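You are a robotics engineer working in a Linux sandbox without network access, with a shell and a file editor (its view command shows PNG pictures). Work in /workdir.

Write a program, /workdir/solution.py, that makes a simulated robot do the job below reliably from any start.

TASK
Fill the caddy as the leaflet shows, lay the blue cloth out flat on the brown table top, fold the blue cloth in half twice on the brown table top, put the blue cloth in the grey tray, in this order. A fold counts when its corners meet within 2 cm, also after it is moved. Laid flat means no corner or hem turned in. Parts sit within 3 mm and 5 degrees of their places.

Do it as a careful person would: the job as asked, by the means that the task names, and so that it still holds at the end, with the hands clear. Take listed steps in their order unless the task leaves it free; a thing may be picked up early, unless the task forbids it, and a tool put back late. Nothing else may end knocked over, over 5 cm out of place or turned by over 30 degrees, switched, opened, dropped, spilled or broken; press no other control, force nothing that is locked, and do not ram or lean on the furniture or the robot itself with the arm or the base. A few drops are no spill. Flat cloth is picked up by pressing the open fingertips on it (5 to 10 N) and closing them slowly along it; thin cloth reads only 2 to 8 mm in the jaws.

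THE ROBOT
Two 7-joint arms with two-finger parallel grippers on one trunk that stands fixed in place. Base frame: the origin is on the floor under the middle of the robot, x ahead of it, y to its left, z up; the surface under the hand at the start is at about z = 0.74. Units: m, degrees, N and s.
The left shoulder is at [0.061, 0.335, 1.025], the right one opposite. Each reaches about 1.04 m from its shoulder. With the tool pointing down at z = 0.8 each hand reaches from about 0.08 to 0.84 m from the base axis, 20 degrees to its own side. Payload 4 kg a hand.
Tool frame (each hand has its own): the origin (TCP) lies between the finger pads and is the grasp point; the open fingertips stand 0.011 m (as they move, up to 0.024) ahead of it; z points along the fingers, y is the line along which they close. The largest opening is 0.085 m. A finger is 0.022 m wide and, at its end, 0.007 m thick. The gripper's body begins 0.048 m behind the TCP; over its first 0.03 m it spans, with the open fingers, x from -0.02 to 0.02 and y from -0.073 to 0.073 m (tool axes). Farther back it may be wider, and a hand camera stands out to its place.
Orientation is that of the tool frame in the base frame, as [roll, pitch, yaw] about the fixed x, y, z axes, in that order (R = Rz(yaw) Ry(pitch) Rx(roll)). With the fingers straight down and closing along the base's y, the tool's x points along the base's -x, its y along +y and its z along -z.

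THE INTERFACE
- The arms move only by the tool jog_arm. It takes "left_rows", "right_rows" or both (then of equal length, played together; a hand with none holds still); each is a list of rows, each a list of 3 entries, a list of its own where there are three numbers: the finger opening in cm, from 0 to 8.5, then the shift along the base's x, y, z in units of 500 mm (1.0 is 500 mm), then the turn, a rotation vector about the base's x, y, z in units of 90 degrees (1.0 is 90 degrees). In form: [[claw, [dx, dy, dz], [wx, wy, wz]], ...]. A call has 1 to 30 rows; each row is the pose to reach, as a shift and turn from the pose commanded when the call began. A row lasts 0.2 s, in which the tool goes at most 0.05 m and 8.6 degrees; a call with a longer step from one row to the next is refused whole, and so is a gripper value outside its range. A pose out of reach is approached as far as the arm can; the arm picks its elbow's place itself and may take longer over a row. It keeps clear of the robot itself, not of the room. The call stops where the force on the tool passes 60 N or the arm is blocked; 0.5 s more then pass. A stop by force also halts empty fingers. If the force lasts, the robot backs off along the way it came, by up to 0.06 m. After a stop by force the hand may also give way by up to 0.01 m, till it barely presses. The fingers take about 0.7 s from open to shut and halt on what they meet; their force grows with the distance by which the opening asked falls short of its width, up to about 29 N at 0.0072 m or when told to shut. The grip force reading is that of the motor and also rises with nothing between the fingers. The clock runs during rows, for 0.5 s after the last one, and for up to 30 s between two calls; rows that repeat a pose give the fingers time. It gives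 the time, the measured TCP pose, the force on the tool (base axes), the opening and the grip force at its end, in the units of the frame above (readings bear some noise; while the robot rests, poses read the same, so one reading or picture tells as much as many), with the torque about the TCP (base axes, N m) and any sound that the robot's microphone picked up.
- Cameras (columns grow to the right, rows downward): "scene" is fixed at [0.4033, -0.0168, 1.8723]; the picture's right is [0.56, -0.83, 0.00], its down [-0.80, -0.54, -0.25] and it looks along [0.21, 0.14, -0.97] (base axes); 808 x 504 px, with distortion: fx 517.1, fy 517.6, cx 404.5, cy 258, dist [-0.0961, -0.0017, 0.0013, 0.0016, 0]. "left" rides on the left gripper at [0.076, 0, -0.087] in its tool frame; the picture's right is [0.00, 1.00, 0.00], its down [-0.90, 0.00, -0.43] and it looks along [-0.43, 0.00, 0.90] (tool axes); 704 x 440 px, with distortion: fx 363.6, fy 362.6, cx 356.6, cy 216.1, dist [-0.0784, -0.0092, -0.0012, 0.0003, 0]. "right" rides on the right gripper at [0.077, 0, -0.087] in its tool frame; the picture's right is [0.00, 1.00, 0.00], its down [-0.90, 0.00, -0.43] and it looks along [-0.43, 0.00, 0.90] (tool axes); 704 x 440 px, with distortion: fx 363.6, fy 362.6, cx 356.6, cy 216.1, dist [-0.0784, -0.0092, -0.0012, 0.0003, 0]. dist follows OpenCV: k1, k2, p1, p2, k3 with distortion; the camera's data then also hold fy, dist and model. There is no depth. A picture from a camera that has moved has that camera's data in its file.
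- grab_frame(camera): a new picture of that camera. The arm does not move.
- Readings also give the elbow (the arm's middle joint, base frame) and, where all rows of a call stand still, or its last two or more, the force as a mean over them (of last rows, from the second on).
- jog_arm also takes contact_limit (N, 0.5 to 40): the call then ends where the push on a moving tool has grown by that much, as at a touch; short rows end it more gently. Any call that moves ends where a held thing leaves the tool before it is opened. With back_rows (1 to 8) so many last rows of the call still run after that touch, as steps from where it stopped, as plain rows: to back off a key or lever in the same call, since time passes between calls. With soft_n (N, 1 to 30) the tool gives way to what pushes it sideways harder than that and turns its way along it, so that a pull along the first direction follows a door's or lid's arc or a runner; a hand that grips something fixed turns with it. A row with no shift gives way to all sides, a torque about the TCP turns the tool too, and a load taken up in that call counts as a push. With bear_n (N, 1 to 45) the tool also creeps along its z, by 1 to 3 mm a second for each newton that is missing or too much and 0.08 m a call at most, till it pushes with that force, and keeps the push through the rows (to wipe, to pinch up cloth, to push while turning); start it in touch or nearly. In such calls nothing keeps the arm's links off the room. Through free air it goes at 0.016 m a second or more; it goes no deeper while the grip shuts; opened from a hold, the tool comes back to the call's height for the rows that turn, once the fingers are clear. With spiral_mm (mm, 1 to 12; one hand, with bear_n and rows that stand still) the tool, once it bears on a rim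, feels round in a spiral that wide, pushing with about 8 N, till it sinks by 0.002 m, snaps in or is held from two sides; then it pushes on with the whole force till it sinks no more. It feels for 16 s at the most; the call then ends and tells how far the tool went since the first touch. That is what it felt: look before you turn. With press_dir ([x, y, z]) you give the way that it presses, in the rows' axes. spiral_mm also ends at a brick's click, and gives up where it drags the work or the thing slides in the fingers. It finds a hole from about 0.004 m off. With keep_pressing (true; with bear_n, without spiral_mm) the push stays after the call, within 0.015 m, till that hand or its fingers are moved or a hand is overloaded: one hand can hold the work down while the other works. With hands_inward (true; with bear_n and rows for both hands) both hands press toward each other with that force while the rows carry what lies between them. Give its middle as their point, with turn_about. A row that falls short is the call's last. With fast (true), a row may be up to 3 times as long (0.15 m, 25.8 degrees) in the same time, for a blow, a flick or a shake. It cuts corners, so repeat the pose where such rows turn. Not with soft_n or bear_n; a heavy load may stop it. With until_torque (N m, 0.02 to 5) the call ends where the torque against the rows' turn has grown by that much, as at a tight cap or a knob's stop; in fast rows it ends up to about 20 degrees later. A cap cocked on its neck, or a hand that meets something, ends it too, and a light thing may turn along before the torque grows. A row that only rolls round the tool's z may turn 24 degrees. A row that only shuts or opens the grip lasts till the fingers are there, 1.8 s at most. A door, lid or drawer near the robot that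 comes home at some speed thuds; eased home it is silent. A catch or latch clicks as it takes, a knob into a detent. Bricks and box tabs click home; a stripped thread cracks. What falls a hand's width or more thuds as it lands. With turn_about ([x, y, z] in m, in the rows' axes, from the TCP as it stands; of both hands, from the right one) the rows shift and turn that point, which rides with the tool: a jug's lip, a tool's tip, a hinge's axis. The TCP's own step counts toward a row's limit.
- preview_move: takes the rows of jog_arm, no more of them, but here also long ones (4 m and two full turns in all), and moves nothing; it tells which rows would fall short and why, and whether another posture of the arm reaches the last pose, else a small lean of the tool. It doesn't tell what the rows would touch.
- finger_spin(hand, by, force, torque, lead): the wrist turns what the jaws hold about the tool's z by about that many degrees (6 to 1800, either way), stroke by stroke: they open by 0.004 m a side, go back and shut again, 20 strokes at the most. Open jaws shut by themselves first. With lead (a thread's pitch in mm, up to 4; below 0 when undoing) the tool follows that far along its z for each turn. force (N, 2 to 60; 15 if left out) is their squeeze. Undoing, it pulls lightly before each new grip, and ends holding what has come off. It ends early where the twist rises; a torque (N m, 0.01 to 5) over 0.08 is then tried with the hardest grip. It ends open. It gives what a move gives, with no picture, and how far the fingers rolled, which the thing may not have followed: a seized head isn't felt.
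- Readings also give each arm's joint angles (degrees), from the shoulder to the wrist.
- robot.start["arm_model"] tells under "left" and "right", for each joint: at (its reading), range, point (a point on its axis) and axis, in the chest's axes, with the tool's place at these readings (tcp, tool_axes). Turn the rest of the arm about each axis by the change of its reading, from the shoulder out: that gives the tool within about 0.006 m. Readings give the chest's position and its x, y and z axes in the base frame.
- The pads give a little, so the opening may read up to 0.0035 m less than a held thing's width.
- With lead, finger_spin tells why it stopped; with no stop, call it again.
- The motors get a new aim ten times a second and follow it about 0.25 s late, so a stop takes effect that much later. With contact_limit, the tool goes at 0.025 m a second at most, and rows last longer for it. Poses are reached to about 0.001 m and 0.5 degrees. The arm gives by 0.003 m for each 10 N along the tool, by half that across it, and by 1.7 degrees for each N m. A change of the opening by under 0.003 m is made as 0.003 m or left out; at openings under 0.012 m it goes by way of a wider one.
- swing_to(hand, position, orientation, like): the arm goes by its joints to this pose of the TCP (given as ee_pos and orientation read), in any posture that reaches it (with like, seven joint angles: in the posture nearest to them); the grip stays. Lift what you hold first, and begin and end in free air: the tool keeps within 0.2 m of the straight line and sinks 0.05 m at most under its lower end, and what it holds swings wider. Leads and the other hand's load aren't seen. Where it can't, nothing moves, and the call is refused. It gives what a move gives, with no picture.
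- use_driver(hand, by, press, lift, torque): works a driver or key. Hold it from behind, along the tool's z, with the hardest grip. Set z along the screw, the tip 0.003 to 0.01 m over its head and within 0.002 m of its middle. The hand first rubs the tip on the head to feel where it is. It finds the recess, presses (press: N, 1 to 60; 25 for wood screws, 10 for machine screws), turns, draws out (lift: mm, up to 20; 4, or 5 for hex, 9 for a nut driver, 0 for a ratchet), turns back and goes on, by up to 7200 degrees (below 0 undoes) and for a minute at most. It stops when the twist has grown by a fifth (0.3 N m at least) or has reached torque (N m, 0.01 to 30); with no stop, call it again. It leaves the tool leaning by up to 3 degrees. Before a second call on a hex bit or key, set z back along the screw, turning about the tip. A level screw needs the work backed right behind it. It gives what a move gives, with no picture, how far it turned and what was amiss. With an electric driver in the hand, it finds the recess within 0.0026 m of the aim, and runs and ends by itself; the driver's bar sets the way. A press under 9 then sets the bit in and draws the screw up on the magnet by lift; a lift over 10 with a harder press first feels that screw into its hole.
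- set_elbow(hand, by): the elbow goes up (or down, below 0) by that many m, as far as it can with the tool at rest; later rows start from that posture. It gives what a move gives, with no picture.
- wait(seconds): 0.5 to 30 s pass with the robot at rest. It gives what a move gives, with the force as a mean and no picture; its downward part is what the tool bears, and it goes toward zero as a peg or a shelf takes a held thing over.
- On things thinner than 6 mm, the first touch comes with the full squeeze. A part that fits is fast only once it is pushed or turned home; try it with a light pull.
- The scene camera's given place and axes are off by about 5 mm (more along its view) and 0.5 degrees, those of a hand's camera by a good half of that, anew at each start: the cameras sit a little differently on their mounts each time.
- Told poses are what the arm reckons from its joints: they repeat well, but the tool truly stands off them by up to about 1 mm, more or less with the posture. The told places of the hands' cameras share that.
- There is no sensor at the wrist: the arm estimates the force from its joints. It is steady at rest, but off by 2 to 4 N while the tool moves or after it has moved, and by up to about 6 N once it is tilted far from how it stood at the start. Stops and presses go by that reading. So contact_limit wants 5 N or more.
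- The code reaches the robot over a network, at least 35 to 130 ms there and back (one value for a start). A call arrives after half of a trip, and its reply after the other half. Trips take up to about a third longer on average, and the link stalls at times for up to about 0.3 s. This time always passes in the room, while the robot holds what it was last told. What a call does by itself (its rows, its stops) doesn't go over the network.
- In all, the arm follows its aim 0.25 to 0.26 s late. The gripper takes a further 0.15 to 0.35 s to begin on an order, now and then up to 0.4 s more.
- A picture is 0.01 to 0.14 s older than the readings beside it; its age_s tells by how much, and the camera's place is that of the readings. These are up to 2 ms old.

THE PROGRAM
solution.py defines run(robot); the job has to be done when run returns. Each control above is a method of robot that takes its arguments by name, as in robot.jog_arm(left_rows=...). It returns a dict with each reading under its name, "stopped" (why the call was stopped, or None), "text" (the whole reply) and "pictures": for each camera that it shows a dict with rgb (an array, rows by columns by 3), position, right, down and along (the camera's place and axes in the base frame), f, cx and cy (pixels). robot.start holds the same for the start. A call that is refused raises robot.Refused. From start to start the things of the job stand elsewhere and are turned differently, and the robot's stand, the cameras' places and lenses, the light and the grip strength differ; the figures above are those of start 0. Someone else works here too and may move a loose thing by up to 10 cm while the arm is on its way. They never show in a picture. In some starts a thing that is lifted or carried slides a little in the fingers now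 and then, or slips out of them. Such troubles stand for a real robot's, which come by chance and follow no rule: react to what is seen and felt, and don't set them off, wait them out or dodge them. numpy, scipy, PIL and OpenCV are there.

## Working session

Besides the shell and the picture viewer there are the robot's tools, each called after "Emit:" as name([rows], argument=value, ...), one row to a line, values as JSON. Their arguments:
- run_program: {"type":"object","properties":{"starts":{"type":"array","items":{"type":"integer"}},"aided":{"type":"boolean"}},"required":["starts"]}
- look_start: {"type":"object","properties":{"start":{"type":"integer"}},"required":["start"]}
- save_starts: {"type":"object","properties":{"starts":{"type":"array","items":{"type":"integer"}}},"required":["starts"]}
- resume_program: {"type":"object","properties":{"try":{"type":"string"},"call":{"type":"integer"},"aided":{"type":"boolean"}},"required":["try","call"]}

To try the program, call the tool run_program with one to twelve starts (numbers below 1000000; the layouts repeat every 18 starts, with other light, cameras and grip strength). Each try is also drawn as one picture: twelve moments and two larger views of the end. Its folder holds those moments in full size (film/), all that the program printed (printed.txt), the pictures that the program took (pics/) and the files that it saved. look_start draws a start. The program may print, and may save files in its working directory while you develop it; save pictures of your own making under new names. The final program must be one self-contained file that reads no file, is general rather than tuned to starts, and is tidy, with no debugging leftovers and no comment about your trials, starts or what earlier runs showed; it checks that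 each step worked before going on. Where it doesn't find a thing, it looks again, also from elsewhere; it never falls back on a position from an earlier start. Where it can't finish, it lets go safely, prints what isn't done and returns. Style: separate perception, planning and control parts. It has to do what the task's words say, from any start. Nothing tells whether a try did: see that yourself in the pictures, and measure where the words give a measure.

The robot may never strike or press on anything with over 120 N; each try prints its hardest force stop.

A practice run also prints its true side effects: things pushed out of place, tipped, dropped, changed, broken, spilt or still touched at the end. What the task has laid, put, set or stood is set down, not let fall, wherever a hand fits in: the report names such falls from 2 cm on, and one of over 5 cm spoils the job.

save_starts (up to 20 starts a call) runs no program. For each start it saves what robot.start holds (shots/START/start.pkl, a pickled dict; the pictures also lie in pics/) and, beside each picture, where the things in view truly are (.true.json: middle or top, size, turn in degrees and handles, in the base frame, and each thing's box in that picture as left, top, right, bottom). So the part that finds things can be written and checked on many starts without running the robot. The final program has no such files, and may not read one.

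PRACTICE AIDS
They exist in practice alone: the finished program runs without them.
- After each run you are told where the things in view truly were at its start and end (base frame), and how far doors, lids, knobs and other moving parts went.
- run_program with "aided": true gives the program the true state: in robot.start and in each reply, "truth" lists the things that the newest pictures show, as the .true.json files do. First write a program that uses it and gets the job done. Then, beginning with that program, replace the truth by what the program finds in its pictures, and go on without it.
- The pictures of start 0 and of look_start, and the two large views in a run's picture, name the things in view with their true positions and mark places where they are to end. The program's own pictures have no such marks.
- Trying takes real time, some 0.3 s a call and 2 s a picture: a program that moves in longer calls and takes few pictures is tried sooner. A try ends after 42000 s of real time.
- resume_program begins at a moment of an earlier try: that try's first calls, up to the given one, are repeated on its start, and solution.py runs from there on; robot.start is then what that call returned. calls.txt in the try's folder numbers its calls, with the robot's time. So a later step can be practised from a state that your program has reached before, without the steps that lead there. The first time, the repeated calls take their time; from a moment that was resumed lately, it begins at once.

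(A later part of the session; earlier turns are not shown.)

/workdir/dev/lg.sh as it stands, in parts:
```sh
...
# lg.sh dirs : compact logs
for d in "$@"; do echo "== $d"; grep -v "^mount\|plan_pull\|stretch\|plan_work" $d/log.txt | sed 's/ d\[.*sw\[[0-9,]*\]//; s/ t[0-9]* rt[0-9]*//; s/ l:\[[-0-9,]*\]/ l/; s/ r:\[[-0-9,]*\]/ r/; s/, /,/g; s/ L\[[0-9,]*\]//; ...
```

```bash
cd /workdir; grep -h TIPS runs/057_start*/log.txt | sed 's/ t[0-9]* rt[0-9]*//' ; python3 dev/lg4.py runs/057_start*
```

```text
  TIPS c3:z13/20,g5,in9 c2:z1/1,g5,in4 c1:z1/4,g14,in21 c0:z1/-2,g3,in1
  TIPS c3:z5/11,g5,in6 c2:z1/2,g4,in3 c1:z1/9,g21,in29 c0:z1/-1,g4,in0
  TIPS c0:z1/-2,g2,in-1 c3:z7/24,g10,in15 c2:z1/1,g1,in0 c1:z1/-0,g11,in10
  TIPS c0:z1/0,g3,in0 c3:z10/23,g26,in32 c2:z1/3,g3,in2 c1:z1/12,g19,in20
  TIPS c3:z10/14,g7,in11 c2:z1/0,g4,in2 c1:z1/-1,g13,in18 c0:z1/-2,g7,in5
  TIPS c3:z5/11,g8,in8 c2:z1/1,g5,in3 c1:z1/1,g16,in23 c0:z1/-1,g7,in5
  TIPS c0:z1/-0,g5,in3 c3:z7/13,g5,in9 c2:z1/2,g5,in4 c1:z1/3,g8,in4
  TIPS c0:z1/-2,g5,in2 c3:z6/11,g11,in13 c2:z1/2,g4,in3 c1:z1/2,g7,in5
  TIPS c0:z9/8,g1,in-0 c3:z1/1,g4,in4 c2:z1/1,g6,in3 c1:z1/1,g3,in-1
  TIPS c0:z1/0,g7,in6 c3:z1/2,g7,in3 c2:z1/1,g4,in0 c1:z1/-0,g1,in-1
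  TIPS c3:z8/8,g8,in9 c0:z1/1,g4,in2 c1:z2/3,g3,in2 c2:z1/0,g3,in1
  TIPS c2:z1/-0,g4,in2 c3:z1/0,g11,in12 c0:z1/-0,g2,in0 c1:z2/2,g7,in3
  TIPS c2:z2/1,g3,in2 c3:z4/5,g16,in16 c0:z8/7,g5,in0 c1:z3/2,g7,in3
  TIPS c2:z1/-0,g2,in-0 c3:z3/1,g18,in19 c0:z3/2,g1,in-4 c1:z3/3,g1,in-2
  TIPS c2:z1/0,g2,in-0 c3:z7/7,g19,in21 c0:z5/3,g2,in0 c1:z2/1,g3,in2
  TIPS c2:z1/0,g2,in0 c3:z7/6,g21,in24 c0:z3/3,g-0,in-2 c1:z3/3,g1,in-2
  TIPS c2:z1/14,g9,in13 c3:z4/4,g11,in12 c0:z5/4,g2,in0 c1:z1/-1,g9,in5
  TIPS c2:z1/4,g15,in28 c3:z7/5,g12,in6 c0:z2/1,g1,in-2 c1:z1/0,g11,in11
  TIPS c2:z4/2,g2,in0 c1:z1/2,g3,in1 c0:z1/1,g6,in2 c3:z5/1,g6,in3
  TIPS c2:z6/6,g6,in6 c3:z1/-0,g0,in-4 c0:z4/1,g1,in-1 c1:z4/4,g3,in3
  TIPS c0:z4/4,g3,in0 c1:z1/1,g4,in2 c2:z1/2,g9,in7 c3:z1/0,g3,in-0
  TIPS c0:z3/3,g3,in-0 c1:z1/-1,g3,in-0 c2:z1/1,g12,in11 c3:z1/0,g3,in-1
  TIPS c3:z1/1,g3,in1 c0:z1/1,g7,in3 c1:z1/0,g2,in0 c2:z1/3,g6,in5
  TIPS c0:z1/7,g9,in9 c1:z2/1,g4,in3 c2:z13/12,g5,in6 c3:z1/6,g1,in8
  TIPS c0:z1/6,g9,in8 c1:z2/0,g2,in2 c2:z7/6,g9,in7 c3:z0/5,g2,in9
  TIPS c0:z1/4,g11,in11 c1:z1/2,g3,in2 c2:z8/8,g5,in8 c3:z1/2,g12,in22
  TIPS c0:z1/4,g12,in10 c1:z2/2,g4,in3 c2:z8/59,g3,in5 c3:z1/4,g18,in31
  TIPS c2:z6/5,g8,in8 c3:z1/-1,g23,in33 c0:z1/2,g9,in7 c1:z1/3,g4,in3
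  TIPS c2:z6/4,g8,in7 c3:z1/5,g17,in27 c0:z1/2,g20,in18 c1:z1/3,g5,in4
  TIPS c3:z1/4,g9,in8 c0:z1/-1,g12,in9 c1:z1/2,g7,in1 c2:z10/9,g7,in8
  TIPS c2:z9/8,g10,in11 c3:z1/5,g8,in8 c0:z1/-0,g18,in15 c1:z1/1,g7,in3
  TIPS c3:z1/5,g14,in23 c0:z1/-2,g11,in10 c1:z2/2,g4,in1 c2:z9/10,g4,in6
  TIPS c3:z1/12,g18,in27 c0:z1/-2,g11,in10 c1:z2/1,g5,in2 c2:z6/6,g13,in14
  TIPS c0:z1/-1,g3,in3 c1:z1/-3,g6,in3 c2:z2/2,g13,in11 c3:z1/4,g8,in7
  TIPS c0:z1/-0,g3,in3 c1:z1/-2,g9,in6 c2:z2/3,g14,in12 c3:z1/4,g10,in10
== runs/057_start108
PRINT dusting brush: it does not go into its hole; looking again
   .22 > .62 < .80 .82
  STOP 246 stopped in row 1 (right hand): the arm was blocked; the commanded pose is now the measured one
PRINT cloth: stopped in row 1 (right hand): the arm was blocked; the commanded pose is now the measured one; looking again
   .40 < .35 > .75 .75 > .97 p .99 T U3(9,13>2,6) U1(22,1>23,1) 1.00 T U3(6,5>1,4) U1(34,1>30,1) 1.00 p .99 < 1.00 p .98 T U3(15,7>15,10) U1(18,1>21,1) .98 T U3(32,10>26,10) U1(20,1>20,1) .98 p 1.01 > 1.00 p 1.00 T U3(11,10>4,3) U1(22,0>19,1) 1.01 T U3(8,5>5,2) U1(31,1>26,1) 1.01 p .98 < .99 p 1.01 T U3(9,7>3,6) 1.02 T U3(13,6>5,6) 1.02 p 1.03
   LOOK sh 1.03 L[294,284,292,288] g[3,10,3,9] sw[8,6,6,6] D413,408 S[290,293,289,289] #592 z[1,1,1,10] 0.98
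  F1 03:8 12:3 [[-129,147,1],[-132,-146,6],[-134,-146,8],[-128,145,9]]
LOOK sh 0.27 L[148,146,143,145] g[5,3,2,5] sw[6,4,2,4] 01:12 02:8 03:5 12:16 13:14 23:6 #614 z[1,3,6,5] 0.26
  F2 worst 16 [[-126,17,1],[-131,6,3],[-130,22,6],[-125,19,5]]
LOOK sh 0.27 L[148,148,143,147] g[5,3,2,4] sw[5,4,2,4] 01:12 02:8 03:5 12:16 13:14 23:6 #636 z[1,3,6,5] 0.26
  ARRIVED worst 13 o0.4
  DRAWN worst 12 [[-265,261,1],[-264,252,5],[-267,264,6],[-265,264,5]]
LOOK sh 0.26 L[143,150,141,147] g[3,2,5,1] sw[2,4,3,3] 01:10 02:6 03:5 12:12 13:12 23:2 #648 z[1,5,6,5] 0.26
  ARRIVED worst 26 o2.3
  DRAWN worst 26 [[-47,89,5],[-33,68,12],[-34,83,11],[-42,86,15]]
LOOK sh 0.29 L[153,139,150,154] g[6,12,0,16] sw[7,4,9,9] 01:26 02:16 03:12 12:15 13:20 23:9 #661 z[5,12,11,15] 0.26
LOOK sh 0.29 L[148,155,146,154] g[15,6,8,-2] sw[5,5,3,7] 01:25 02:14 03:11 12:15 13:20 23:9 #682 z[5,12,11,15] 0.26
END 01:25 02:14 03:11 12:15 13:20 23:9 #682 z[5,12,11,15] 0.26
== runs/057_start109
   .30 < .48 > .73 < .97 p .98 T U0(-0,9>2,1) .97 T p .98
   LOOK sh 0.98 L[285,285,287,285] g[7,5,4,7] sw[6,3,2,8] D411,406 S[289,293,288,285] #182 z[1,2,1,1] 0.98
  F1 03:8 12:7 [[-128,148,2],[-131,-144,1],[-133,-151,1],[-131,141,2]]
LOOK sh 0.26 L[153,146,145,130] g[16,5,4,2] sw[13,3,2,3] 01:12 02:14 03:6 12:26 13:7 23:20 #204 z[1,5,1,2] 0.26
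  F2 worst 26 [[-124,21,1],[-130,11,5],[-115,32,1],[-127,16,2]]
LOOK sh 0.27 L[154,145,145,130] g[16,4,4,3] sw[14,3,3,3] 01:12 02:14 03:6 12:26 13:7 23:20 #226 z[1,5,1,2] 0.26
  ARRIVED worst 22 o2.0
  DRAWN worst 21 [[-43,85,6],[-36,74,9],[-26,93,8],[-44,82,6]]
LOOK sh 0.29 L[148,145,148,150] g[13,7,1,14] sw[7,6,8,10] 01:13 02:19 03:3 12:21 13:12 23:21 #239 z[6,9,8,6] 0.26
  ARRIVED worst 21 o0.0
  DRAWN worst 21 [[-46,74,6],[-40,63,10],[-32,82,9],[-48,71,6]]
LOOK sh 0.29 L[151,146,148,148] g[10,8,6,15] sw[5,6,12,10] 01:13 02:16 03:4 12:21 13:12 23:20 #251 z[6,10,9,6] 0.26
  ARRIVED worst 22 o2.3
  DRAWN worst 22 [[-38,76,6],[-34,64,9],[-24,84,7],[-39,73,6]]
LOOK sh 0.28 L[150,134,140,151] g[14,6,-1,18] sw[7,7,12,11] 01:13 02:16 03:3 12:22 13:11 23:19 #264 z[6,9,7,6] 0.24
  ARRIVED worst 27 o3.3
  DRAWN worst 27 [[-27,77,5],[-22,57,9],[-9,81,6],[-28,73,6]]
LOOK sh 0.27 L[149,129,138,145] g[12,8,3,16] sw[7,7,13,10] 01:21 02:18 03:4 12:27 13:17 23:21 #277 z[5,9,6,6] 0.24
PRINT cloth: it can't be drawn into the tray
   .27 ^ .24 .24 < .72 > .92 < .95 > .95 < .96 > .99 p 1.00 T U3(9,8>6,1) .99 T U3(12,1>5,1) .99 p 1.00 p 1.00 p 1.00 p 1.00 p 1.00 .96 p .97 T U3(16,4>5,3) .99 T U3(19,3>17,4) 1.00 p .99 p 1.00 p 1.00 p 1.01 p 1.00
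  STOP 612 stopped in row 4 (left hand): the held thing left the tool; the commanded pose is now the measured one
   .98 p .99 T U3(21,7>15,7) 1.00 T U3(24,7>16,7) 1.00 p 1.00 p 1.01 p 1.01 p 1.01 p 1.01 < .97 p .98 T U2(13,1>25,1) U3(9,6>3,5) U1(6,1>5,1) .99 T U2(28,1>18,1) U3(9,7>13,1) U1(14,3>13,1) .99 p .99 > .82
  STOP 824 stopped in row 1 (right hand): the arm was blocked; the commanded pose is now the measured one
PRINT cloth: stopped in row 1 (right hand): the arm was blocked; the commanded pose is now the measured one; looking again
   .47 > .41 <
PRINT cloth: the cloth does not come to lie flat
PRINT not done: lay the cloth flat,fold it twice,put it in the tray (it failed 2 times)
== runs/057_start110
   .20 < .41 > .76 < .99 p .99 T p 1.02 p 1.02
   LOOK sh 1.02 L[294,289,288,293] g[2,3,6,8] sw[3,1,6,6] D417,414 S[294,296,294,292] #190 z[1,2,2,5] 0.99
  F1 01:9 23:28 [[-130,-136,1],[-135,-144,2],[-129,153,1],[-101,156,1]]
LOOK sh 0.27 L[143,145,140,154] g[13,8,2,5] sw[6,8,3,7] 01:10 02:24 03:44 12:14 13:38 23:30 #212 z[3,1,1,1] 0.27
  F2 worst 44 [[-132,0,3],[-131,10,1],[-126,23,1],[-96,26,1]]
LOOK sh 0.27 L[143,146,137,155] g[13,7,1,4] sw[6,8,2,7] 01:10 02:24 03:44 12:14 13:38 23:30 #234 z[3,1,1,1] 0.27
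  ARRIVED worst 44 o2.4
  DRAWN worst 44 [[-57,52,8],[-51,68,6],[-49,80,5],[-21,77,5]]
LOOK sh 0.30 L[151,145,146,160] g[9,12,10,7] sw[6,11,9,7] 01:17 02:29 03:44 12:12 13:31 23:28 #247 z[8,6,5,5] 0.28
LOOK sh 0.31 L[153,147,143,161] g[9,12,11,6] sw[6,10,8,7] 01:17 02:30 03:45 12:13 13:32 23:28 #269 z[8,6,5,5] 0.28
END 01:17 02:30 03:45 12:13 13:32 23:28 #269 z[8,6,5,5] 0.28
== runs/057_start111
   .21 < .36 > .41 > .40 .40 ^ .37 < .79 > .99 p .98 T p 1.02
   LOOK sh 1.02 L[289,295,287,292] g[1,2,5,5] sw[3,3,3,4] D413,414 S[293,292,292,293] #251 z[6,4,6,1] 1.0
  F1 01:5 23:6 [[-132,-148,5],[-130,-146,1],[-128,149,1],[-132,146,4]]
LOOK sh 0.26 L[144,147,145,145] g[8,1,3,3] sw[5,3,3,4] 01:12 02:7 03:8 12:13 13:9 23:5 #273 z[7,11,1,3] 0.27
  F2 worst 13 [[-126,20,7],[-132,11,11],[-127,17,1],[-131,15,3]]
LOOK sh 0.26 L[143,146,145,147] g[7,3,3,3] sw[4,2,3,5] 01:12 02:7 03:8 12:13 13:9 23:5 #295 z[7,11,1,3] 0.27
  ARRIVED worst 11 o2.0
  DRAWN worst 12 [[-44,85,9],[-46,75,14],[-49,83,5],[-49,84,6]]
LOOK sh 0.29 L[149,153,141,147] g[10,8,6,6] sw[5,9,7,7] 01:11 02:7 03:6 12:12 13:12 23:1 #308 z[9,14,5,6] 0.26
  ARRIVED worst 12 o0.0
  DRAWN worst 11 [[-49,76,9],[-52,67,13],[-52,74,5],[-53,74,6]]
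LOOK sh 0.29 L[150,151,141,146] g[11,9,6,2] sw[8,7,4,9] 01:10 02:5 03:5 12:11 13:10 23:1 #321 z[9,13,5,6] 0.25
LOOK sh 0.28 L[151,153,143,151] g[5,7,3,0] sw[5,5,2,4] 01:10 02:5 03:5 12:10 13:10 23:1 #342 z[9,13,5,6] 0.26
PRINT not done: put it in the tray (the cloth has left the tray)
== runs/057_start112
   .30 < .36 > .89 < .98 p .98 T U2(7,1>8,1) .97 T U2(11,1>7,1) .97 p .99 > 1.00 p .98 T p 1.03
   LOOK sh 1.03 L[295,292,294,291] g[5,3,4,3] sw[2,3,4,2] D417,418 S[294,295,295,296] #248 z[1,1,1,1] 1.0
  F1 03:5 12:3 [[-134,150,2],[-132,-145,1],[-130,-147,1],[-129,151,1]]
LOOK sh 0.26 L[146,145,146,146] g[5,3,3,3] sw[4,3,2,2] 01:9 02:9 03:5 12:3 13:10 23:11 #270 z[2,4,5,1] 0.25
  F2 worst 11 [[-131,20,2],[-129,11,4],[-132,12,5],[-126,20,1]]
LOOK sh 0.26 L[148,147,144,145] g[5,2,2,3] sw[4,3,1,2] 01:9 02:9 03:5 12:3 13:10 23:11 #292 z[2,4,5,1] 0.25
  ARRIVED worst 11 o1.9
  DRAWN worst 13 [[-43,87,6],[-38,78,8],[-39,75,9],[-42,87,5]]
LOOK sh 0.29 L[153,137,142,153] g[6,7,14,12] sw[6,7,11,9] 01:10 02:13 03:1 12:3 13:10 23:13 #305 z[6,8,9,5] 0.26
  ARRIVED worst 11 o2.9
  DRAWN worst 13 [[-40,82,6],[-37,72,8],[-38,70,9],[-39,82,5]]
LOOK sh 0.29 L[152,137,140,152] g[8,7,11,10] sw[6,8,9,8] 01:11 02:13 03:1 12:2 13:11 23:13 #318 z[6,8,9,5] 0.26
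  ARRIVED worst 12 o3.2
  DRAWN worst 11 [[-42,79,6],[-40,69,8],[-41,68,8],[-41,79,5]]
LOOK sh 0.28 L[150,133,143,150] g[8,9,7,10] sw[6,8,10,8] 01:10 02:11 03:1 12:1 13:10 23:11 #331 z[6,8,8,5] 0.25
LOOK sh 0.28 L[152,134,141,150] g[7,8,8,10] sw[7,7,8,8] 01:11 02:11 03:1 12:2 13:11 23:11 #353 z[6,8,8,5] 0.25
END 01:11 02:11 03:1 12:2 13:11 23:11 #353 z[6,8,8,5] 0.25
== runs/057_start113
  STOP 40 stopped in row 8 (left hand): the held thing left the tool; the commanded pose is now the measured one
PRINT swab tube: stopped in row 8 (left hand): the held thing left the tool; the commanded pose is now the measured one; looking again
PRINT putty tub: it does not stay where it is; looking again
   .27 < .42 > .60
PRINT cloth: the left arm fell short; looking again
   .59 > .88 < 1.00 p .98 T U2(6,13>8,7) .98 T U2(7,7>3,5) .98 p 1.01 1.00 p .98 T U0(11,1>-6,1) U2(31,9>26,8) U3(21,1>21,1) .99 T U0(10,1>11,1) U2(8,8>8,7) U3(32,1>25,1) 1.00 p 1.02 > 1.02 p 1.00 T U3(33,1>28,1) U0(6,1>9,1) .99 T U3(27,1>22,1) U0(18,1>12,1) 1.00 p 1.00 > 1.02 p .98 T U0(9,1>10,1) U2(15,8>14,9) .99 T U2(11,9>12,6) U0(20,1>17,1) .98 p 1.01 > .99 p .99 T U3(23,1>10,1) U0(9,1>8,1) U2(14,8>15,6) 1.00 T U3(27,1>0,0) U0(8,1>6,1) U2(20,6>15,7) 1.00 p 1.03 < 1.00 p 1.00 T U2(11,2>9,2) 1.00 T U2(12,2>7,1) U3(10,1>5,1) 1.01 p 1.02 p 1.02
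   LOOK sh 1.02 L[295,290,284,290] g[1,3,10,10] sw[4,6,7,5] D414,407 S[293,290,285,293] #683 z[1,1,1,1] 0.98
  F1 03:7 12:16 [[-134,139,6],[-108,-152,2],[-123,-148,2],[-129,141,2]]
LOOK sh 0.27 L[141,146,134,156] g[3,2,4,14] sw[4,4,2,13] 01:16 02:8 03:4 12:23 13:13 23:11 #705 z[1,4,2,1] 0.26
  F2 worst 23 [[-121,12,1],[-107,6,4],[-128,15,2],[-117,14,1]]
LOOK sh 0.27 L[141,145,134,156] g[4,1,6,14] sw[4,5,2,14] 01:16 02:8 03:4 12:24 13:14 23:12 #727 z[1,4,2,1] 0.26
  ARRIVED worst 33 o2.0
  DRAWN worst 33 [[-38,75,5],[-25,72,7],[-57,66,5],[-37,75,5]]
LOOK sh 0.30 L[147,153,128,169] g[17,9,3,10] sw[6,9,4,17] 01:13 02:21 03:1 12:33 13:13 23:22 #740 z[5,7,5,5] 0.26
LOOK sh 0.29 L[168,139,150,143] g[3,25,8,2] sw[17,5,4,6] 01:14 02:20 03:2 12:32 13:13 23:21 #761 z[6,8,5,5] 0.26
END 01:14 02:20 03:2 12:32 13:13 23:21 #761 z[6,8,5,5] 0.26
```

```bash
cd /workdir; ls runs | tail -40
```

```text
040_start88
040_start89
041_start80
042_start87
043_start80
044_start80
045_start80
046_start80
047_start80
048_start80
049_start100
049_start101
049_start90
049_start91
049_start92
049_start93
049_start94
049_start95
049_start96
049_start97
049_start98
049_start99
050_start80
051_start91
052_start102
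052_start103
052_start104
052_start105
052_start106
052_start107
053_start107
054_start107
055_start107
056_start107
057_start108
057_start109
057_start110
057_start111
057_start112
057_start113
```

```bash
cd /workdir; for d in runs/052_start* runs/053_start107 runs/054_start107 runs/055_start107 runs/056_start107; do echo "== $d"; awk '/FOLD1/{f=1} f' $d/log.txt | grep -E "F1|F2|LOOK|SWING|ARRIVED|DRAWN|take" | sed 's/ t[0-9]* rt[0-9]*//; s/, /,/g' | cut -c1-175 | head -9; done; for d in runs/057_start*; do echo "== $d"; awk '/FOLD1/{f=1} /PRINT cloth/{f=0} f' $d/log.txt | grep -E "LOOK|take" | sed 's/ t[0-9]* rt[0-9]*//; s/, /,/g; s/ \[\[.*//; s/ 01:.*#/ #/' | cut -c1-140 | head -7; done
```

```text
== runs/052_start102
  take #201  l:[-131,-133,127,133]o2.1 r:[130,132,-128,-134]o2.1 
  F1 03:4 12:2 [[-131,149,4],[-133,-147,1],[-131,-148,1],[-134,147,6]]
LOOK sh 0.27 L[136,147,143,155] d[207,203] g[(13,84),(5,93),(4,90),(5,87)] sw[3,6,4,11] 01:11 02:21 03:1 12:11 13:12 23:22 #224 [[430,150,4],[440,154,4],[447,162,4],[429,150,5
LOOK sh 0.27 L[136,146,143,155] d[207,203] g[(14,84),(5,93),(2,91),(7,86)] sw[4,4,2,12] 01:11 02:21 03:1 12:11 13:12 23:22 #246 [[430,150,4],[440,154,4],[447,162,4],[429,150,5
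  take #250  r:[-116,-122,-130,-116]o3.8 01:11 02:21 03:1 12:10 13:12 23:22
LOOK sh 0.30 L[143,146,150,159] d[213,210] g[(15,83),(8,92),(6,91),(9,88)] sw[7,4,7,11] 01:12 02:19 03:2 12:7 13:13 23:19 #259 [[415,-65,7],[426,-60,9],[431,-55,9],[414,-64,8]
LOOK sh 0.30 L[139,152,147,163] d[214,211] g[(14,86),(7,93),(6,90),(9,87)] sw[6,7,5,12] 01:12 02:18 03:2 12:6 13:13 23:19 #281 [[502,-113,7],[514,-111,9],[519,-107,9],[501,-11
== runs/052_start103
  take #343  l:[-130,121,130,-129]o1.9 r:[130,-121,-130,129]o1.9 
  F1 01:25 23:4 [[-132,148,1],[-124,130,16],[-133,-150,2],[-129,-150,1]]
LOOK sh 0.26 L[147,145,144,142] d[202,207] g[(12,89),(3,88),(2,93),(-2,97)] sw[4,3,4,10] 01:13 02:21 03:14 12:21 13:1 23:22 #366 [[474,164,1],[477,159,13],[491,174,9],[476,158
LOOK sh 0.26 L[148,143,144,141] d[202,206] g[(12,87),(3,88),(0,96),(0,98)] sw[4,2,4,10] 01:13 02:21 03:14 12:21 13:1 23:22 #388 [[474,164,1],[477,159,13],[491,174,9],[476,158,
  take #392  r:[-137,-130,-147,-118]o1.9 01:16 02:22 03:21 12:21 13:16 23:35
LOOK sh 0.30 L[166,143,151,150] d[210,220] g[(6,95),(6,88),(1,103),(4,90)] sw[8,4,3,7] 01:19 02:22 03:36 12:18 13:28 23:45 #401 [[465,-39,6],[470,-51,20],[483,-38,19],[457,-74
LOOK sh 0.30 L[146,165,146,151] d[220,210] g[(6,88),(5,97),(5,89),(2,100)] sw[6,8,6,4] 01:20 02:23 03:36 12:19 13:27 23:45 #423 [[520,-150,5],[527,-162,20],[538,-147,19],[515,
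== runs/052_start104
  take #202  l:[133,131,-113,-131]o2.0 r:[-136,-134,111,128]o2.0 
  F1 03:12 12:30 [[-134,148,1],[-132,-137,11],[-114,-159,1],[-132,136,1]]
LOOK sh 0.26 01:17 02:42 03:15 12:28 13:25 23:53 #225 [[440,156,1],[457,156,1],[477,174,9],[436,142,1]] 0.27
LOOK sh 0.26 01:17 02:42 03:15 12:28 13:25 23:53 #247 [[440,156,1],[457,156,1],[477,174,9],[436,142,1]] 0.27
  take #251  r:[-115,-120,-115,-101]o2.3 01:19 02:25 03:14 12:18 13:27 23:29
LOOK sh 0.29 L[149,143,144,152] d[210,206] g[(11,84),(17,76),(4,96),(10,93)] sw[8,8,9,10] 01:17 02:18 03:14 12:19 13:26 23:17 #260 [[418,-51,5],[435,-49,5],[426,-61,17],[415,-
LOOK sh 0.29 L[151,147,147,150] d[211,209] g[(8,87),(12,82),(3,96),(7,94)] sw[6,7,8,7] 01:17 02:18 03:15 12:19 13:26 23:17 #282 [[480,-131,5],[497,-134,5],[485,-143,17],[473,-
== runs/052_start105
  take #200  l:[130,131,-132,-127]o2.0 r:[-130,-132,131,127]o2.0 
  F1 03:3 12:3 [[-132,-147,3],[-133,146,2],[-131,148,1],[-129,-146,2]]
LOOK sh 0.27 L[138,145,146,154] d[205,207] g[(13,91),(3,94),(2,90),(3,90)] sw[4,3,3,12] 01:20 02:21 03:11 12:1 13:11 23:12 #223 [[447,131,5],[431,119,2],[431,118,1],[442,121,3
LOOK sh 0.27 L[137,147,144,154] d[204,207] g[(13,92),(4,93),(1,94),(3,91)] sw[4,4,3,13] 01:20 02:21 03:11 12:1 13:11 23:12 #245 [[447,131,5],[431,119,2],[431,118,1],[442,121,3
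  take #249  r:[-132,-119,-118,-122]o2.7 01:20 02:21 03:10 12:1 13:12 23:13
LOOK sh 0.30 L[137,148,150,164] d[213,210] g[(10,93),(7,93),(6,88),(8,87)] sw[5,6,5,13] 01:17 02:17 03:5 12:2 13:14 23:14 #258 [[423,-92,9],[408,-99,6],[409,-100,5],[422,-97,9
LOOK sh 0.30 L[138,154,150,161] d[213,213] g[(12,90),(6,95),(8,86),(7,88)] sw[6,9,6,10] 01:17 02:17 03:5 12:1 13:14 23:15 #280 [[581,-101,9],[565,-105,6],[565,-106,5],[579,-10
== runs/052_start106
  take #163  l:[134,-129,-130,131]o2.0 r:[-132,131,132,-130]o2.0 
  F1 01:5 23:5 [[-134,-150,3],[-131,-147,1],[-131,149,1],[-134,145,3]]
LOOK sh 0.27 L[147,144,146,144] d[205,206] g[(9,87),(5,88),(2,93),(5,88)] sw[5,3,5,7] 01:14 02:12 03:13 12:10 13:9 23:2 #186 [[478,168,3],[472,158,10],[469,160,1],[468,159,2]]
LOOK sh 0.27 L[146,144,146,144] d[205,205] g[(9,86),(5,88),(2,93),(7,87)] sw[4,4,6,8] 01:14 02:12 03:13 12:10 13:9 23:2 #208 [[478,168,3],[472,158,10],[469,160,1],[468,159,2]]
  take #212  r:[-133,-106,-125,-124]o2.3 01:31 02:13 03:13 12:22 13:20 23:1
LOOK sh 0.29 L[159,135,150,153] d[210,212] g[(1,107),(10,82),(6,92),(7,87)] sw[14,4,6,7] 01:44 02:9 03:9 12:37 13:37 23:2 #221 [[486,-49,8],[463,-86,10],[478,-53,5],[478,-52,7
LOOK sh 0.30 L[150,159,139,149] d[212,211] g[(7,88),(2,107),(10,83),(7,92)] sw[6,15,5,5] 01:43 02:9 03:8 12:36 13:37 23:2 #243 [[562,-18,8],[543,-57,10],[555,-23,5],[555,-22,7
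== runs/052_start107
  take #147  l:[132,-130,-132,130]o2.0 r:[-132,130,132,-130]o2.0 
  F1 01:4 23:9 [[-134,-149,3],[-131,-150,1],[-132,149,1],[-133,144,8]]
LOOK sh 0.27 L[143,146,139,151] d[205,205] g[(9,88),(3,93),(2,92),(8,87)] sw[4,5,2,9] 01:7 02:15 03:17 12:9 13:10 23:6 #170 [[444,161,5],[439,156,5],[432,153,1],[432,149,5]] 0
LOOK sh 0.27 L[143,147,141,151] d[206,205] g[(10,86),(3,92),(3,92),(10,83)] sw[3,5,3,9] 01:7 02:15 03:17 12:9 13:10 23:6 #192 [[444,161,5],[439,156,5],[432,153,1],[432,149,5]]
  take #196  r:[-135,-129,-127,-123]o0.0 01:7 02:14 03:16 12:8 13:9 23:5
LOOK sh 0.27 L[146,148,147,144] d[207,207] g[(8,87),(2,91),(3,91),(11,83)] sw[3,3,8,7] 01:7 02:13 03:16 12:8 13:9 23:6 #203 [[445,134,5],[441,128,5],[434,128,1],[433,124,5]] 0
  take #207  r:[-146,-139,-142,-138]o0.0 01:9 02:12 03:14 12:9 13:7 23:6
LOOK sh 0.26 L[145,148,143,145] d[206,205] g[(4,89),(1,93),(2,93),(8,86)] sw[3,3,7,3] 01:9 02:12 03:14 12:9 13:7 23:6 #214 [[446,156,5],[441,149,6],[435,153,1],[434,149,6]] 0.
  take #218  r:[-99,-90,-101,-97]o3.2 01:10 02:8 03:7 12:12 13:8 23:6
== runs/053_start107
== runs/054_start107
== runs/055_start107
== runs/056_start107
== runs/057_start108
  take #597  l:[-131,-132,130,125]o2.1 r:[129,129,-133,-127]o2.3 
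LOOK sh 0.27 L[148,146,143,145] d[205,207] g[(5,89),(3,89),(2,92),(5,88)] sw[6,4,2,4] #614
LOOK sh 0.27 L[148,148,143,147] d[206,208] g[(5,88),(3,90),(2,92),(4,88)] sw[5,4,2,4] #636
  take #640  r:[5,13,4,3]o0.4 01:11 02:6 03:4 12:13 13:12 23:2
LOOK sh 0.26 L[143,150,141,147] d[207,204] g[(3,89),(2,91),(5,87),(1,96)] sw[2,4,3,3] #648
  take #652  r:[-16,-10,-20,-17]o2.3 01:13 02:6 03:4 12:16 13:14 23:3
LOOK sh 0.29 L[153,139,150,154] d[213,209] g[(6,90),(12,85),(0,97),(16,83)] sw[7,4,9,9] #661
== runs/057_start109
  take #187  l:[-127,-129,131,129]o2.0 r:[129,131,-129,-127]o2.0 
LOOK sh 0.26 L[153,146,145,130] d[201,204] g[(16,85),(5,88),(4,88),(2,95)] sw[13,3,2,3] #204
LOOK sh 0.27 L[154,145,145,130] d[201,205] g[(16,86),(4,88),(4,89),(3,94)] sw[14,3,3,3] #226
  take #230  r:[-4,2,-21,1]o2.0 01:10 02:17 03:5 12:24 13:6 23:22
LOOK sh 0.29 L[148,145,148,150] d[208,210] g[(13,84),(7,91),(1,99),(14,83)] sw[7,6,8,10] #239
  take #243  r:[21,22,4,24]o0.0 01:13 02:18 03:3 12:21 13:11 23:20
LOOK sh 0.29 L[151,146,148,148] d[209,210] g[(10,86),(8,88),(6,95),(15,86)] sw[5,6,12,10] #251
== runs/057_start110
  take #195  l:[-130,131,129,-127]o2.0 r:[130,-131,-128,127]o2.0 
LOOK sh 0.27 L[143,145,140,154] d[201,210] g[(13,83),(8,89),(2,98),(5,86)] sw[6,8,3,7] #212
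LOOK sh 0.27 L[143,146,137,155] d[201,210] g[(13,83),(7,90),(1,100),(4,86)] sw[6,8,2,7] #234
  take #238  r:[19,11,3,-22]o2.4 01:10 02:21 03:41 12:11 13:35 23:31
LOOK sh 0.30 L[151,145,146,160] d[208,216] g[(9,88),(12,87),(10,96),(7,89)] sw[6,11,9,7] #247
LOOK sh 0.31 L[153,147,143,161] d[209,218] g[(9,88),(12,87),(11,95),(6,90)] sw[6,10,8,7] #269
== runs/057_start111
  take #256  l:[129,-133,-128,132]o2.0 r:[-130,132,129,-131]o2.0 
LOOK sh 0.26 L[144,147,145,145] d[203,207] g[(8,87),(1,92),(3,91),(3,89)] sw[5,3,3,4] #273
LOOK sh 0.26 L[143,146,145,147] d[204,207] g[(7,88),(3,90),(3,89),(3,90)] sw[4,2,3,5] #295
  take #299  r:[-1,7,1,5]o2.3 01:10 02:5 03:6 12:11 13:9 23:4
LOOK sh 0.29 L[149,153,141,147] d[211,207] g[(10,86),(8,89),(6,91),(6,94)] sw[5,9,7,7] #308
  take #312  r:[9,18,13,13]o26.4 01:10 02:5 03:6 12:11 13:11 23:1
LOOK sh 0.29 L[150,151,141,146] d[208,208] g[(11,86),(9,88),(6,91),(2,95)] sw[8,7,4,9] #321
== runs/057_start112
  take #253  l:[132,130,-131,-131]o1.9 r:[-132,-130,131,131]o1.9 
LOOK sh 0.26 L[146,145,146,146] d[204,208] g[(5,89),(3,90),(3,91),(3,88)] sw[4,3,2,2] #270
LOOK sh 0.26 L[148,147,144,145] d[205,208] g[(5,89),(2,91),(2,91),(3,88)] sw[4,3,1,2] #292
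  take #296  r:[1,3,3,-2]o1.9 01:10 02:10 03:4 12:1 13:8 23:8
LOOK sh 0.29 L[153,137,142,153] d[204,210] g[(6,89),(7,89),(14,92),(12,85)] sw[6,7,11,9] #305
  take #309  r:[-8,-3,-1,-8]o2.9 01:10 02:12 03:2 12:2 13:9 23:11
LOOK sh 0.29 L[152,137,140,152] d[204,206] g[(8,88),(7,91),(11,93),(10,89)] sw[6,8,9,8] #318
== runs/057_start113
  take #688  l:[132,104,-125,-129]o2.0 r:[-130,-104,125,131]o2.0 
LOOK sh 0.27 L[141,146,134,156] d[203,206] g[(3,96),(2,90),(4,94),(14,86)] sw[4,4,2,13] #705
LOOK sh 0.27 L[141,145,134,156] d[202,206] g[(4,94),(1,92),(6,93),(14,86)] sw[4,5,2,14] #727
  take #731  r:[13,7,35,10]o2.0 01:13 02:22 03:4 12:30 13:11 23:25
LOOK sh 0.30 L[147,153,128,169] d[212,211] g[(17,83),(9,87),(3,100),(10,90)] sw[6,9,4,17] #740
LOOK sh 0.29 L[168,139,150,143] d[219,206] g[(3,90),(25,83),(8,86),(2,99)] sw[17,5,4,6] #761
```

```bash
cd /workdir; cat dev/passes.py dev/t49.py dev/lib.py dev/o.py; ls runs/057_start108 | head -30; ls runs/057_start108/*.pkl | wc -l
```

```text
# montage of the cloth looks of runs: passes.py out half res run_dirs...
exec(open('/workdir/dev/lib.py').read()); sys.path.insert(0,'dev'); import vis,re
def looks(d):
    fs=sorted(glob.glob(d+'/p*_look.pkl')); out=[]
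    for a,b in zip(fs,fs[1:]):
        na,nb=(int(os.path.basename(f)[1:4]) for f in(a,b))
        if nb==na+1 and os.path.basename(a)[4]=='l' and os.path.basename(b)[4]=='r': out.append((a,b))
    return out
def cell(a,b,half=0.2,res=0.002,which=0):
    (va,_,_),(vb,T,_)=vw(a),vw(b); V=[va,vb]; t=T['blue cloth']; c0=np.array(t['centre'][:2]); d=os.path.dirname(a)
    g=Grid(c0-half,c0+half,res); im=np.ascontiguousarray(V[which].sample(V[which].rgb,g.level(0.745))[::-1,::-1,::-1].astype(np.uint8))
    px=lambda q:(int((c0[1]+half-q[1])/res),int((c0[0]+half-q[0])/res))
    nxt=[f for f in sorted(glob.glob(d+'/p*.pkl')) if f>b][:2]
    for f in nxt:
        if 'snap' in f and int(f.split('/p')[-1][:3])<int(b.split('/p')[-1][:3])+11:
            h='left' if f.split('/p')[-1][3]=='l' else 'right'; cv2.circle(im,px(load(f)[2][h+'_ee_pos']),4,(0,255,255) if h=='left' else (0,255,0),1)
    for k,q in enumerate(t['own_corners']): cv2.putText(im,str(k),tuple(np.add(px(q),(-3,4))),0,0.38,(0,0,255),1)
    cv2.putText(im,f"{d.split('start')[-1]}#{os.path.basename(a)[1:4]} {t['lies_open']}",(2,10),0,0.38,(0,255,255),1)
    return im
if __name__=='__main__':
    half,res=float(sys.argv[2]),float(sys.argv[3])
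    rows=[[cell(a,b,half,res) for a,b in looks(d)[:int(os.environ.get('N',9))]] for d in sys.argv[4:]]; n=max(map(len,rows)); Z=np.zeros((10,10,3),np.uint8)
    cv2.imwrite(sys.argv[1],vis.grid([c for r in rows for c in r+[Z]*(n-len(r))],n))
exec(open('/workdir/dev/lib.py').read())
for d in sys.argv[1:]:
    print('==',d); prev=None
    for l in open(d+'/log.txt'):
        if l.startswith('FOLD1'): print('FOLD'); 
        if l.startswith('LOOK'):
            sh=float(l.split()[2]); n=int(re.search(r'#(\d+)',l)[1])
            if sh<.86: last=f'#{n} {sh}'; 
            else:
                (va,T,_),(vb,T,_)=vw(f'{d}/p{n-1:03d}l_look.pkl'),vw(f'{d}/p{n:03d}r_look.pkl'); c=find_cloth([va,vb],T['blue cloth']['centre'][:2]); C=np.array(T['blue cloth']['own_corners']); s=[]
                for j in range(4):
                    k=max(c.corners,key=lambda k:-k.inward@(C[j,:2]-c.middle)); b=bearing(-k.inward)
                    s.append(f"c{j}{'F' if abs(b)<90 else 'N'}{'L' if b>0 else 'R'}:{(C[j,:2]-k.point)@k.inward*1e3:.0f},{C[j,2]*1e3-740:.0f}")
                last=f'#{n} {sh} '+' '.join(s)+(' ccw' if np.cross(C[1]-C[0],C[2]-C[1])[2]>0 else ' cw')
            if prev in('lay','take'): print('     ->',last)
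            prev='look'
        m=re.match(r'  take #\d+  (.*)',l)
        if m and 'c' in m[1]:
            if 'last' in dir() and prev=='look' and pulled: print('     ..',last)
            print('  ',re.sub(r' \d\d:\d+','',m[1]),end=' '); prev='take'; pulled=False
        if 'plan_pull' in l: pulled=True
        if 'plan_work' in l: pulled=False
        if l.startswith('  stretch'): print('w',l.split()[2],end=' ')
        if l.startswith('  LAY'): print({'0':'>','180':'<'}.get(l.split()[2],'^'),end=' ')
import glob,pickle,sys,os
for _f in sorted(glob.glob('/workdir/src/[0-5]*.py')): exec(compile(open(_f).read(),_f,'exec'))
def load(f):
    p,T,R=pickle.load(open(f,'rb')); return p,T,R
def rpose(R,h): return pose_of(R[h+'_ee_pos'],Rotation.from_euler('xyz',R[h+'_orientation'],degrees=True),-180)
S12=[1,2,3,4,5,7,8,9,10,13,14,17]
import re,json
def mounts(d):
    M={h:np.zeros(6) for h in HANDS}
    for l in open(d+'/log.txt'):
        m=re.match(r'mount (\w+) \[(.*)\]',l)
        if m: M[m[1]]=np.array(m[2].split(),float)/1000
    if int(os.path.basename(d)[:3])<=17:
        if d not in _MC:
            _MC[d]={}
            for h in HANDS:
                L=[load(f) for f in sorted(glob.glob(d+f'/p*{h[0]}_dev_survey.pkl'))[:3]]; _MC[d][h]=find_mount([l[0] for l in L],rpose(L[-1][2],h),L[-1][2][h+'_opening'])
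        return _MC[d]
    return M
_MC={}
def vw(f):
    p,T,R=load(f); h='left' if os.path.basename(f)[4]=='l' else 'right'; return View(p,mounts(os.path.dirname(f))[h],R[h+'_opening']),T,R
D18=[f'runs/016_start{s}' for s in(1,3,7,9,10,14)]+[f'runs/017_start{s}' for s in(18,20,22,23,24,26,29,30,31,33,34,35)]
def survey(d):
    L=[vw(f) for f in sorted(glob.glob(d+'/p*survey.pkl'))[:6]]; return [l[0] for l in L],L[-1][1]
np.set_printoptions(precision=2,suppress=True,linewidth=170)
# o.py out cols half res files... : ortho views round the cloth with true corners
exec(open('/workdir/dev/lib.py').read()); sys.path.insert(0,'dev'); import vis
def ortho(f,half,res,c=None):
    v,T,R=vw(f); t=T['blue cloth']; c=np.array(t['centre'][:2]) if c is None else c
    g=Grid(c-half,c+half,res); im=v.sample(v.rgb,g.level(.742))[::-1,::-1,::-1].clip(0,255).astype(np.uint8).copy()
    px=lambda q:(int(round((c[1]+half-q[1])/res))-1,int(round((c[0]+half-q[0])/res))-1)
    for k,q in enumerate(t['own_corners']):
        q=np.array(q); a=px(v.origin+(q-v.origin)*(.742-v.origin[2])/(q[2]-v.origin[2])); cv2.circle(im,a,3,(0,0,255),1); cv2.putText(im,str(k),(a[0]+5,a[1]-5),0,0.45,(0,255,255),1)
    d=f.split('/'); cv2.putText(im,f"{d[-2][:3]}/{d[-2][9:]} {d[-1][1:5]} {t['lies_open']}",(3,14),0,0.45,(255,255,255),1); return im
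if __name__=='__main__':
    cv2.imwrite(sys.argv[1],vis.grid([ortho(f,float(sys.argv[3]),float(sys.argv[4])) for f in sys.argv[5:]],int(sys.argv[2])))
calls.txt
film
film.png
log.txt
p003l_survey.pkl
p004r_survey.pkl
p006l_survey.pkl
p007r_survey.pkl
p009l_survey.pkl
p010r_survey.pkl
p013l_close_look.pkl
p017l_aim.pkl
p022l_aim.pkl
p037l_check_seat.pkl
p039l_close_look.pkl
p043l_aim.pkl
p048l_aim.pkl
p082l_survey.pkl
p084l_survey.pkl
p086l_survey.pkl
p088l_close_look.pkl
p092l_aim.pkl
p097l_aim.pkl
p118l_check_seat.pkl
p120l_close_look.pkl
p124l_aim.pkl
p130l_check_seat.pkl
p132l_close_look.pkl
p136l_aim.pkl
p141l_aim.pkl
203
```

```bash
cd /workdir; python3 dev/o.py tmp/a.png 4 0.125 0.0006 runs/057_start108/p635l_look.pkl runs/057_start108/p647l_look.pkl runs/057_start108/p660l_look.pkl runs/057_start108/p661r_look.pkl runs/057_start111/p307l_look.pkl runs/057_start111/p308r_look.pkl runs/057_start112/p304l_look.pkl runs/057_start113/p739l_look.pkl; ls runs/057_start108 | grep -E "p6[3-6]"
```

```text
p630r_look.pkl
p633r_look.pkl
p635l_look.pkl
p636r_look.pkl
p641r_snap.pkl
p642r_undo.pkl
p647l_look.pkl
p648r_look.pkl
p653r_snap.pkl
p655r_undo.pkl
p660l_look.pkl
p661r_look.pkl
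p665r_look.pkl
p668r_look.pkl
```

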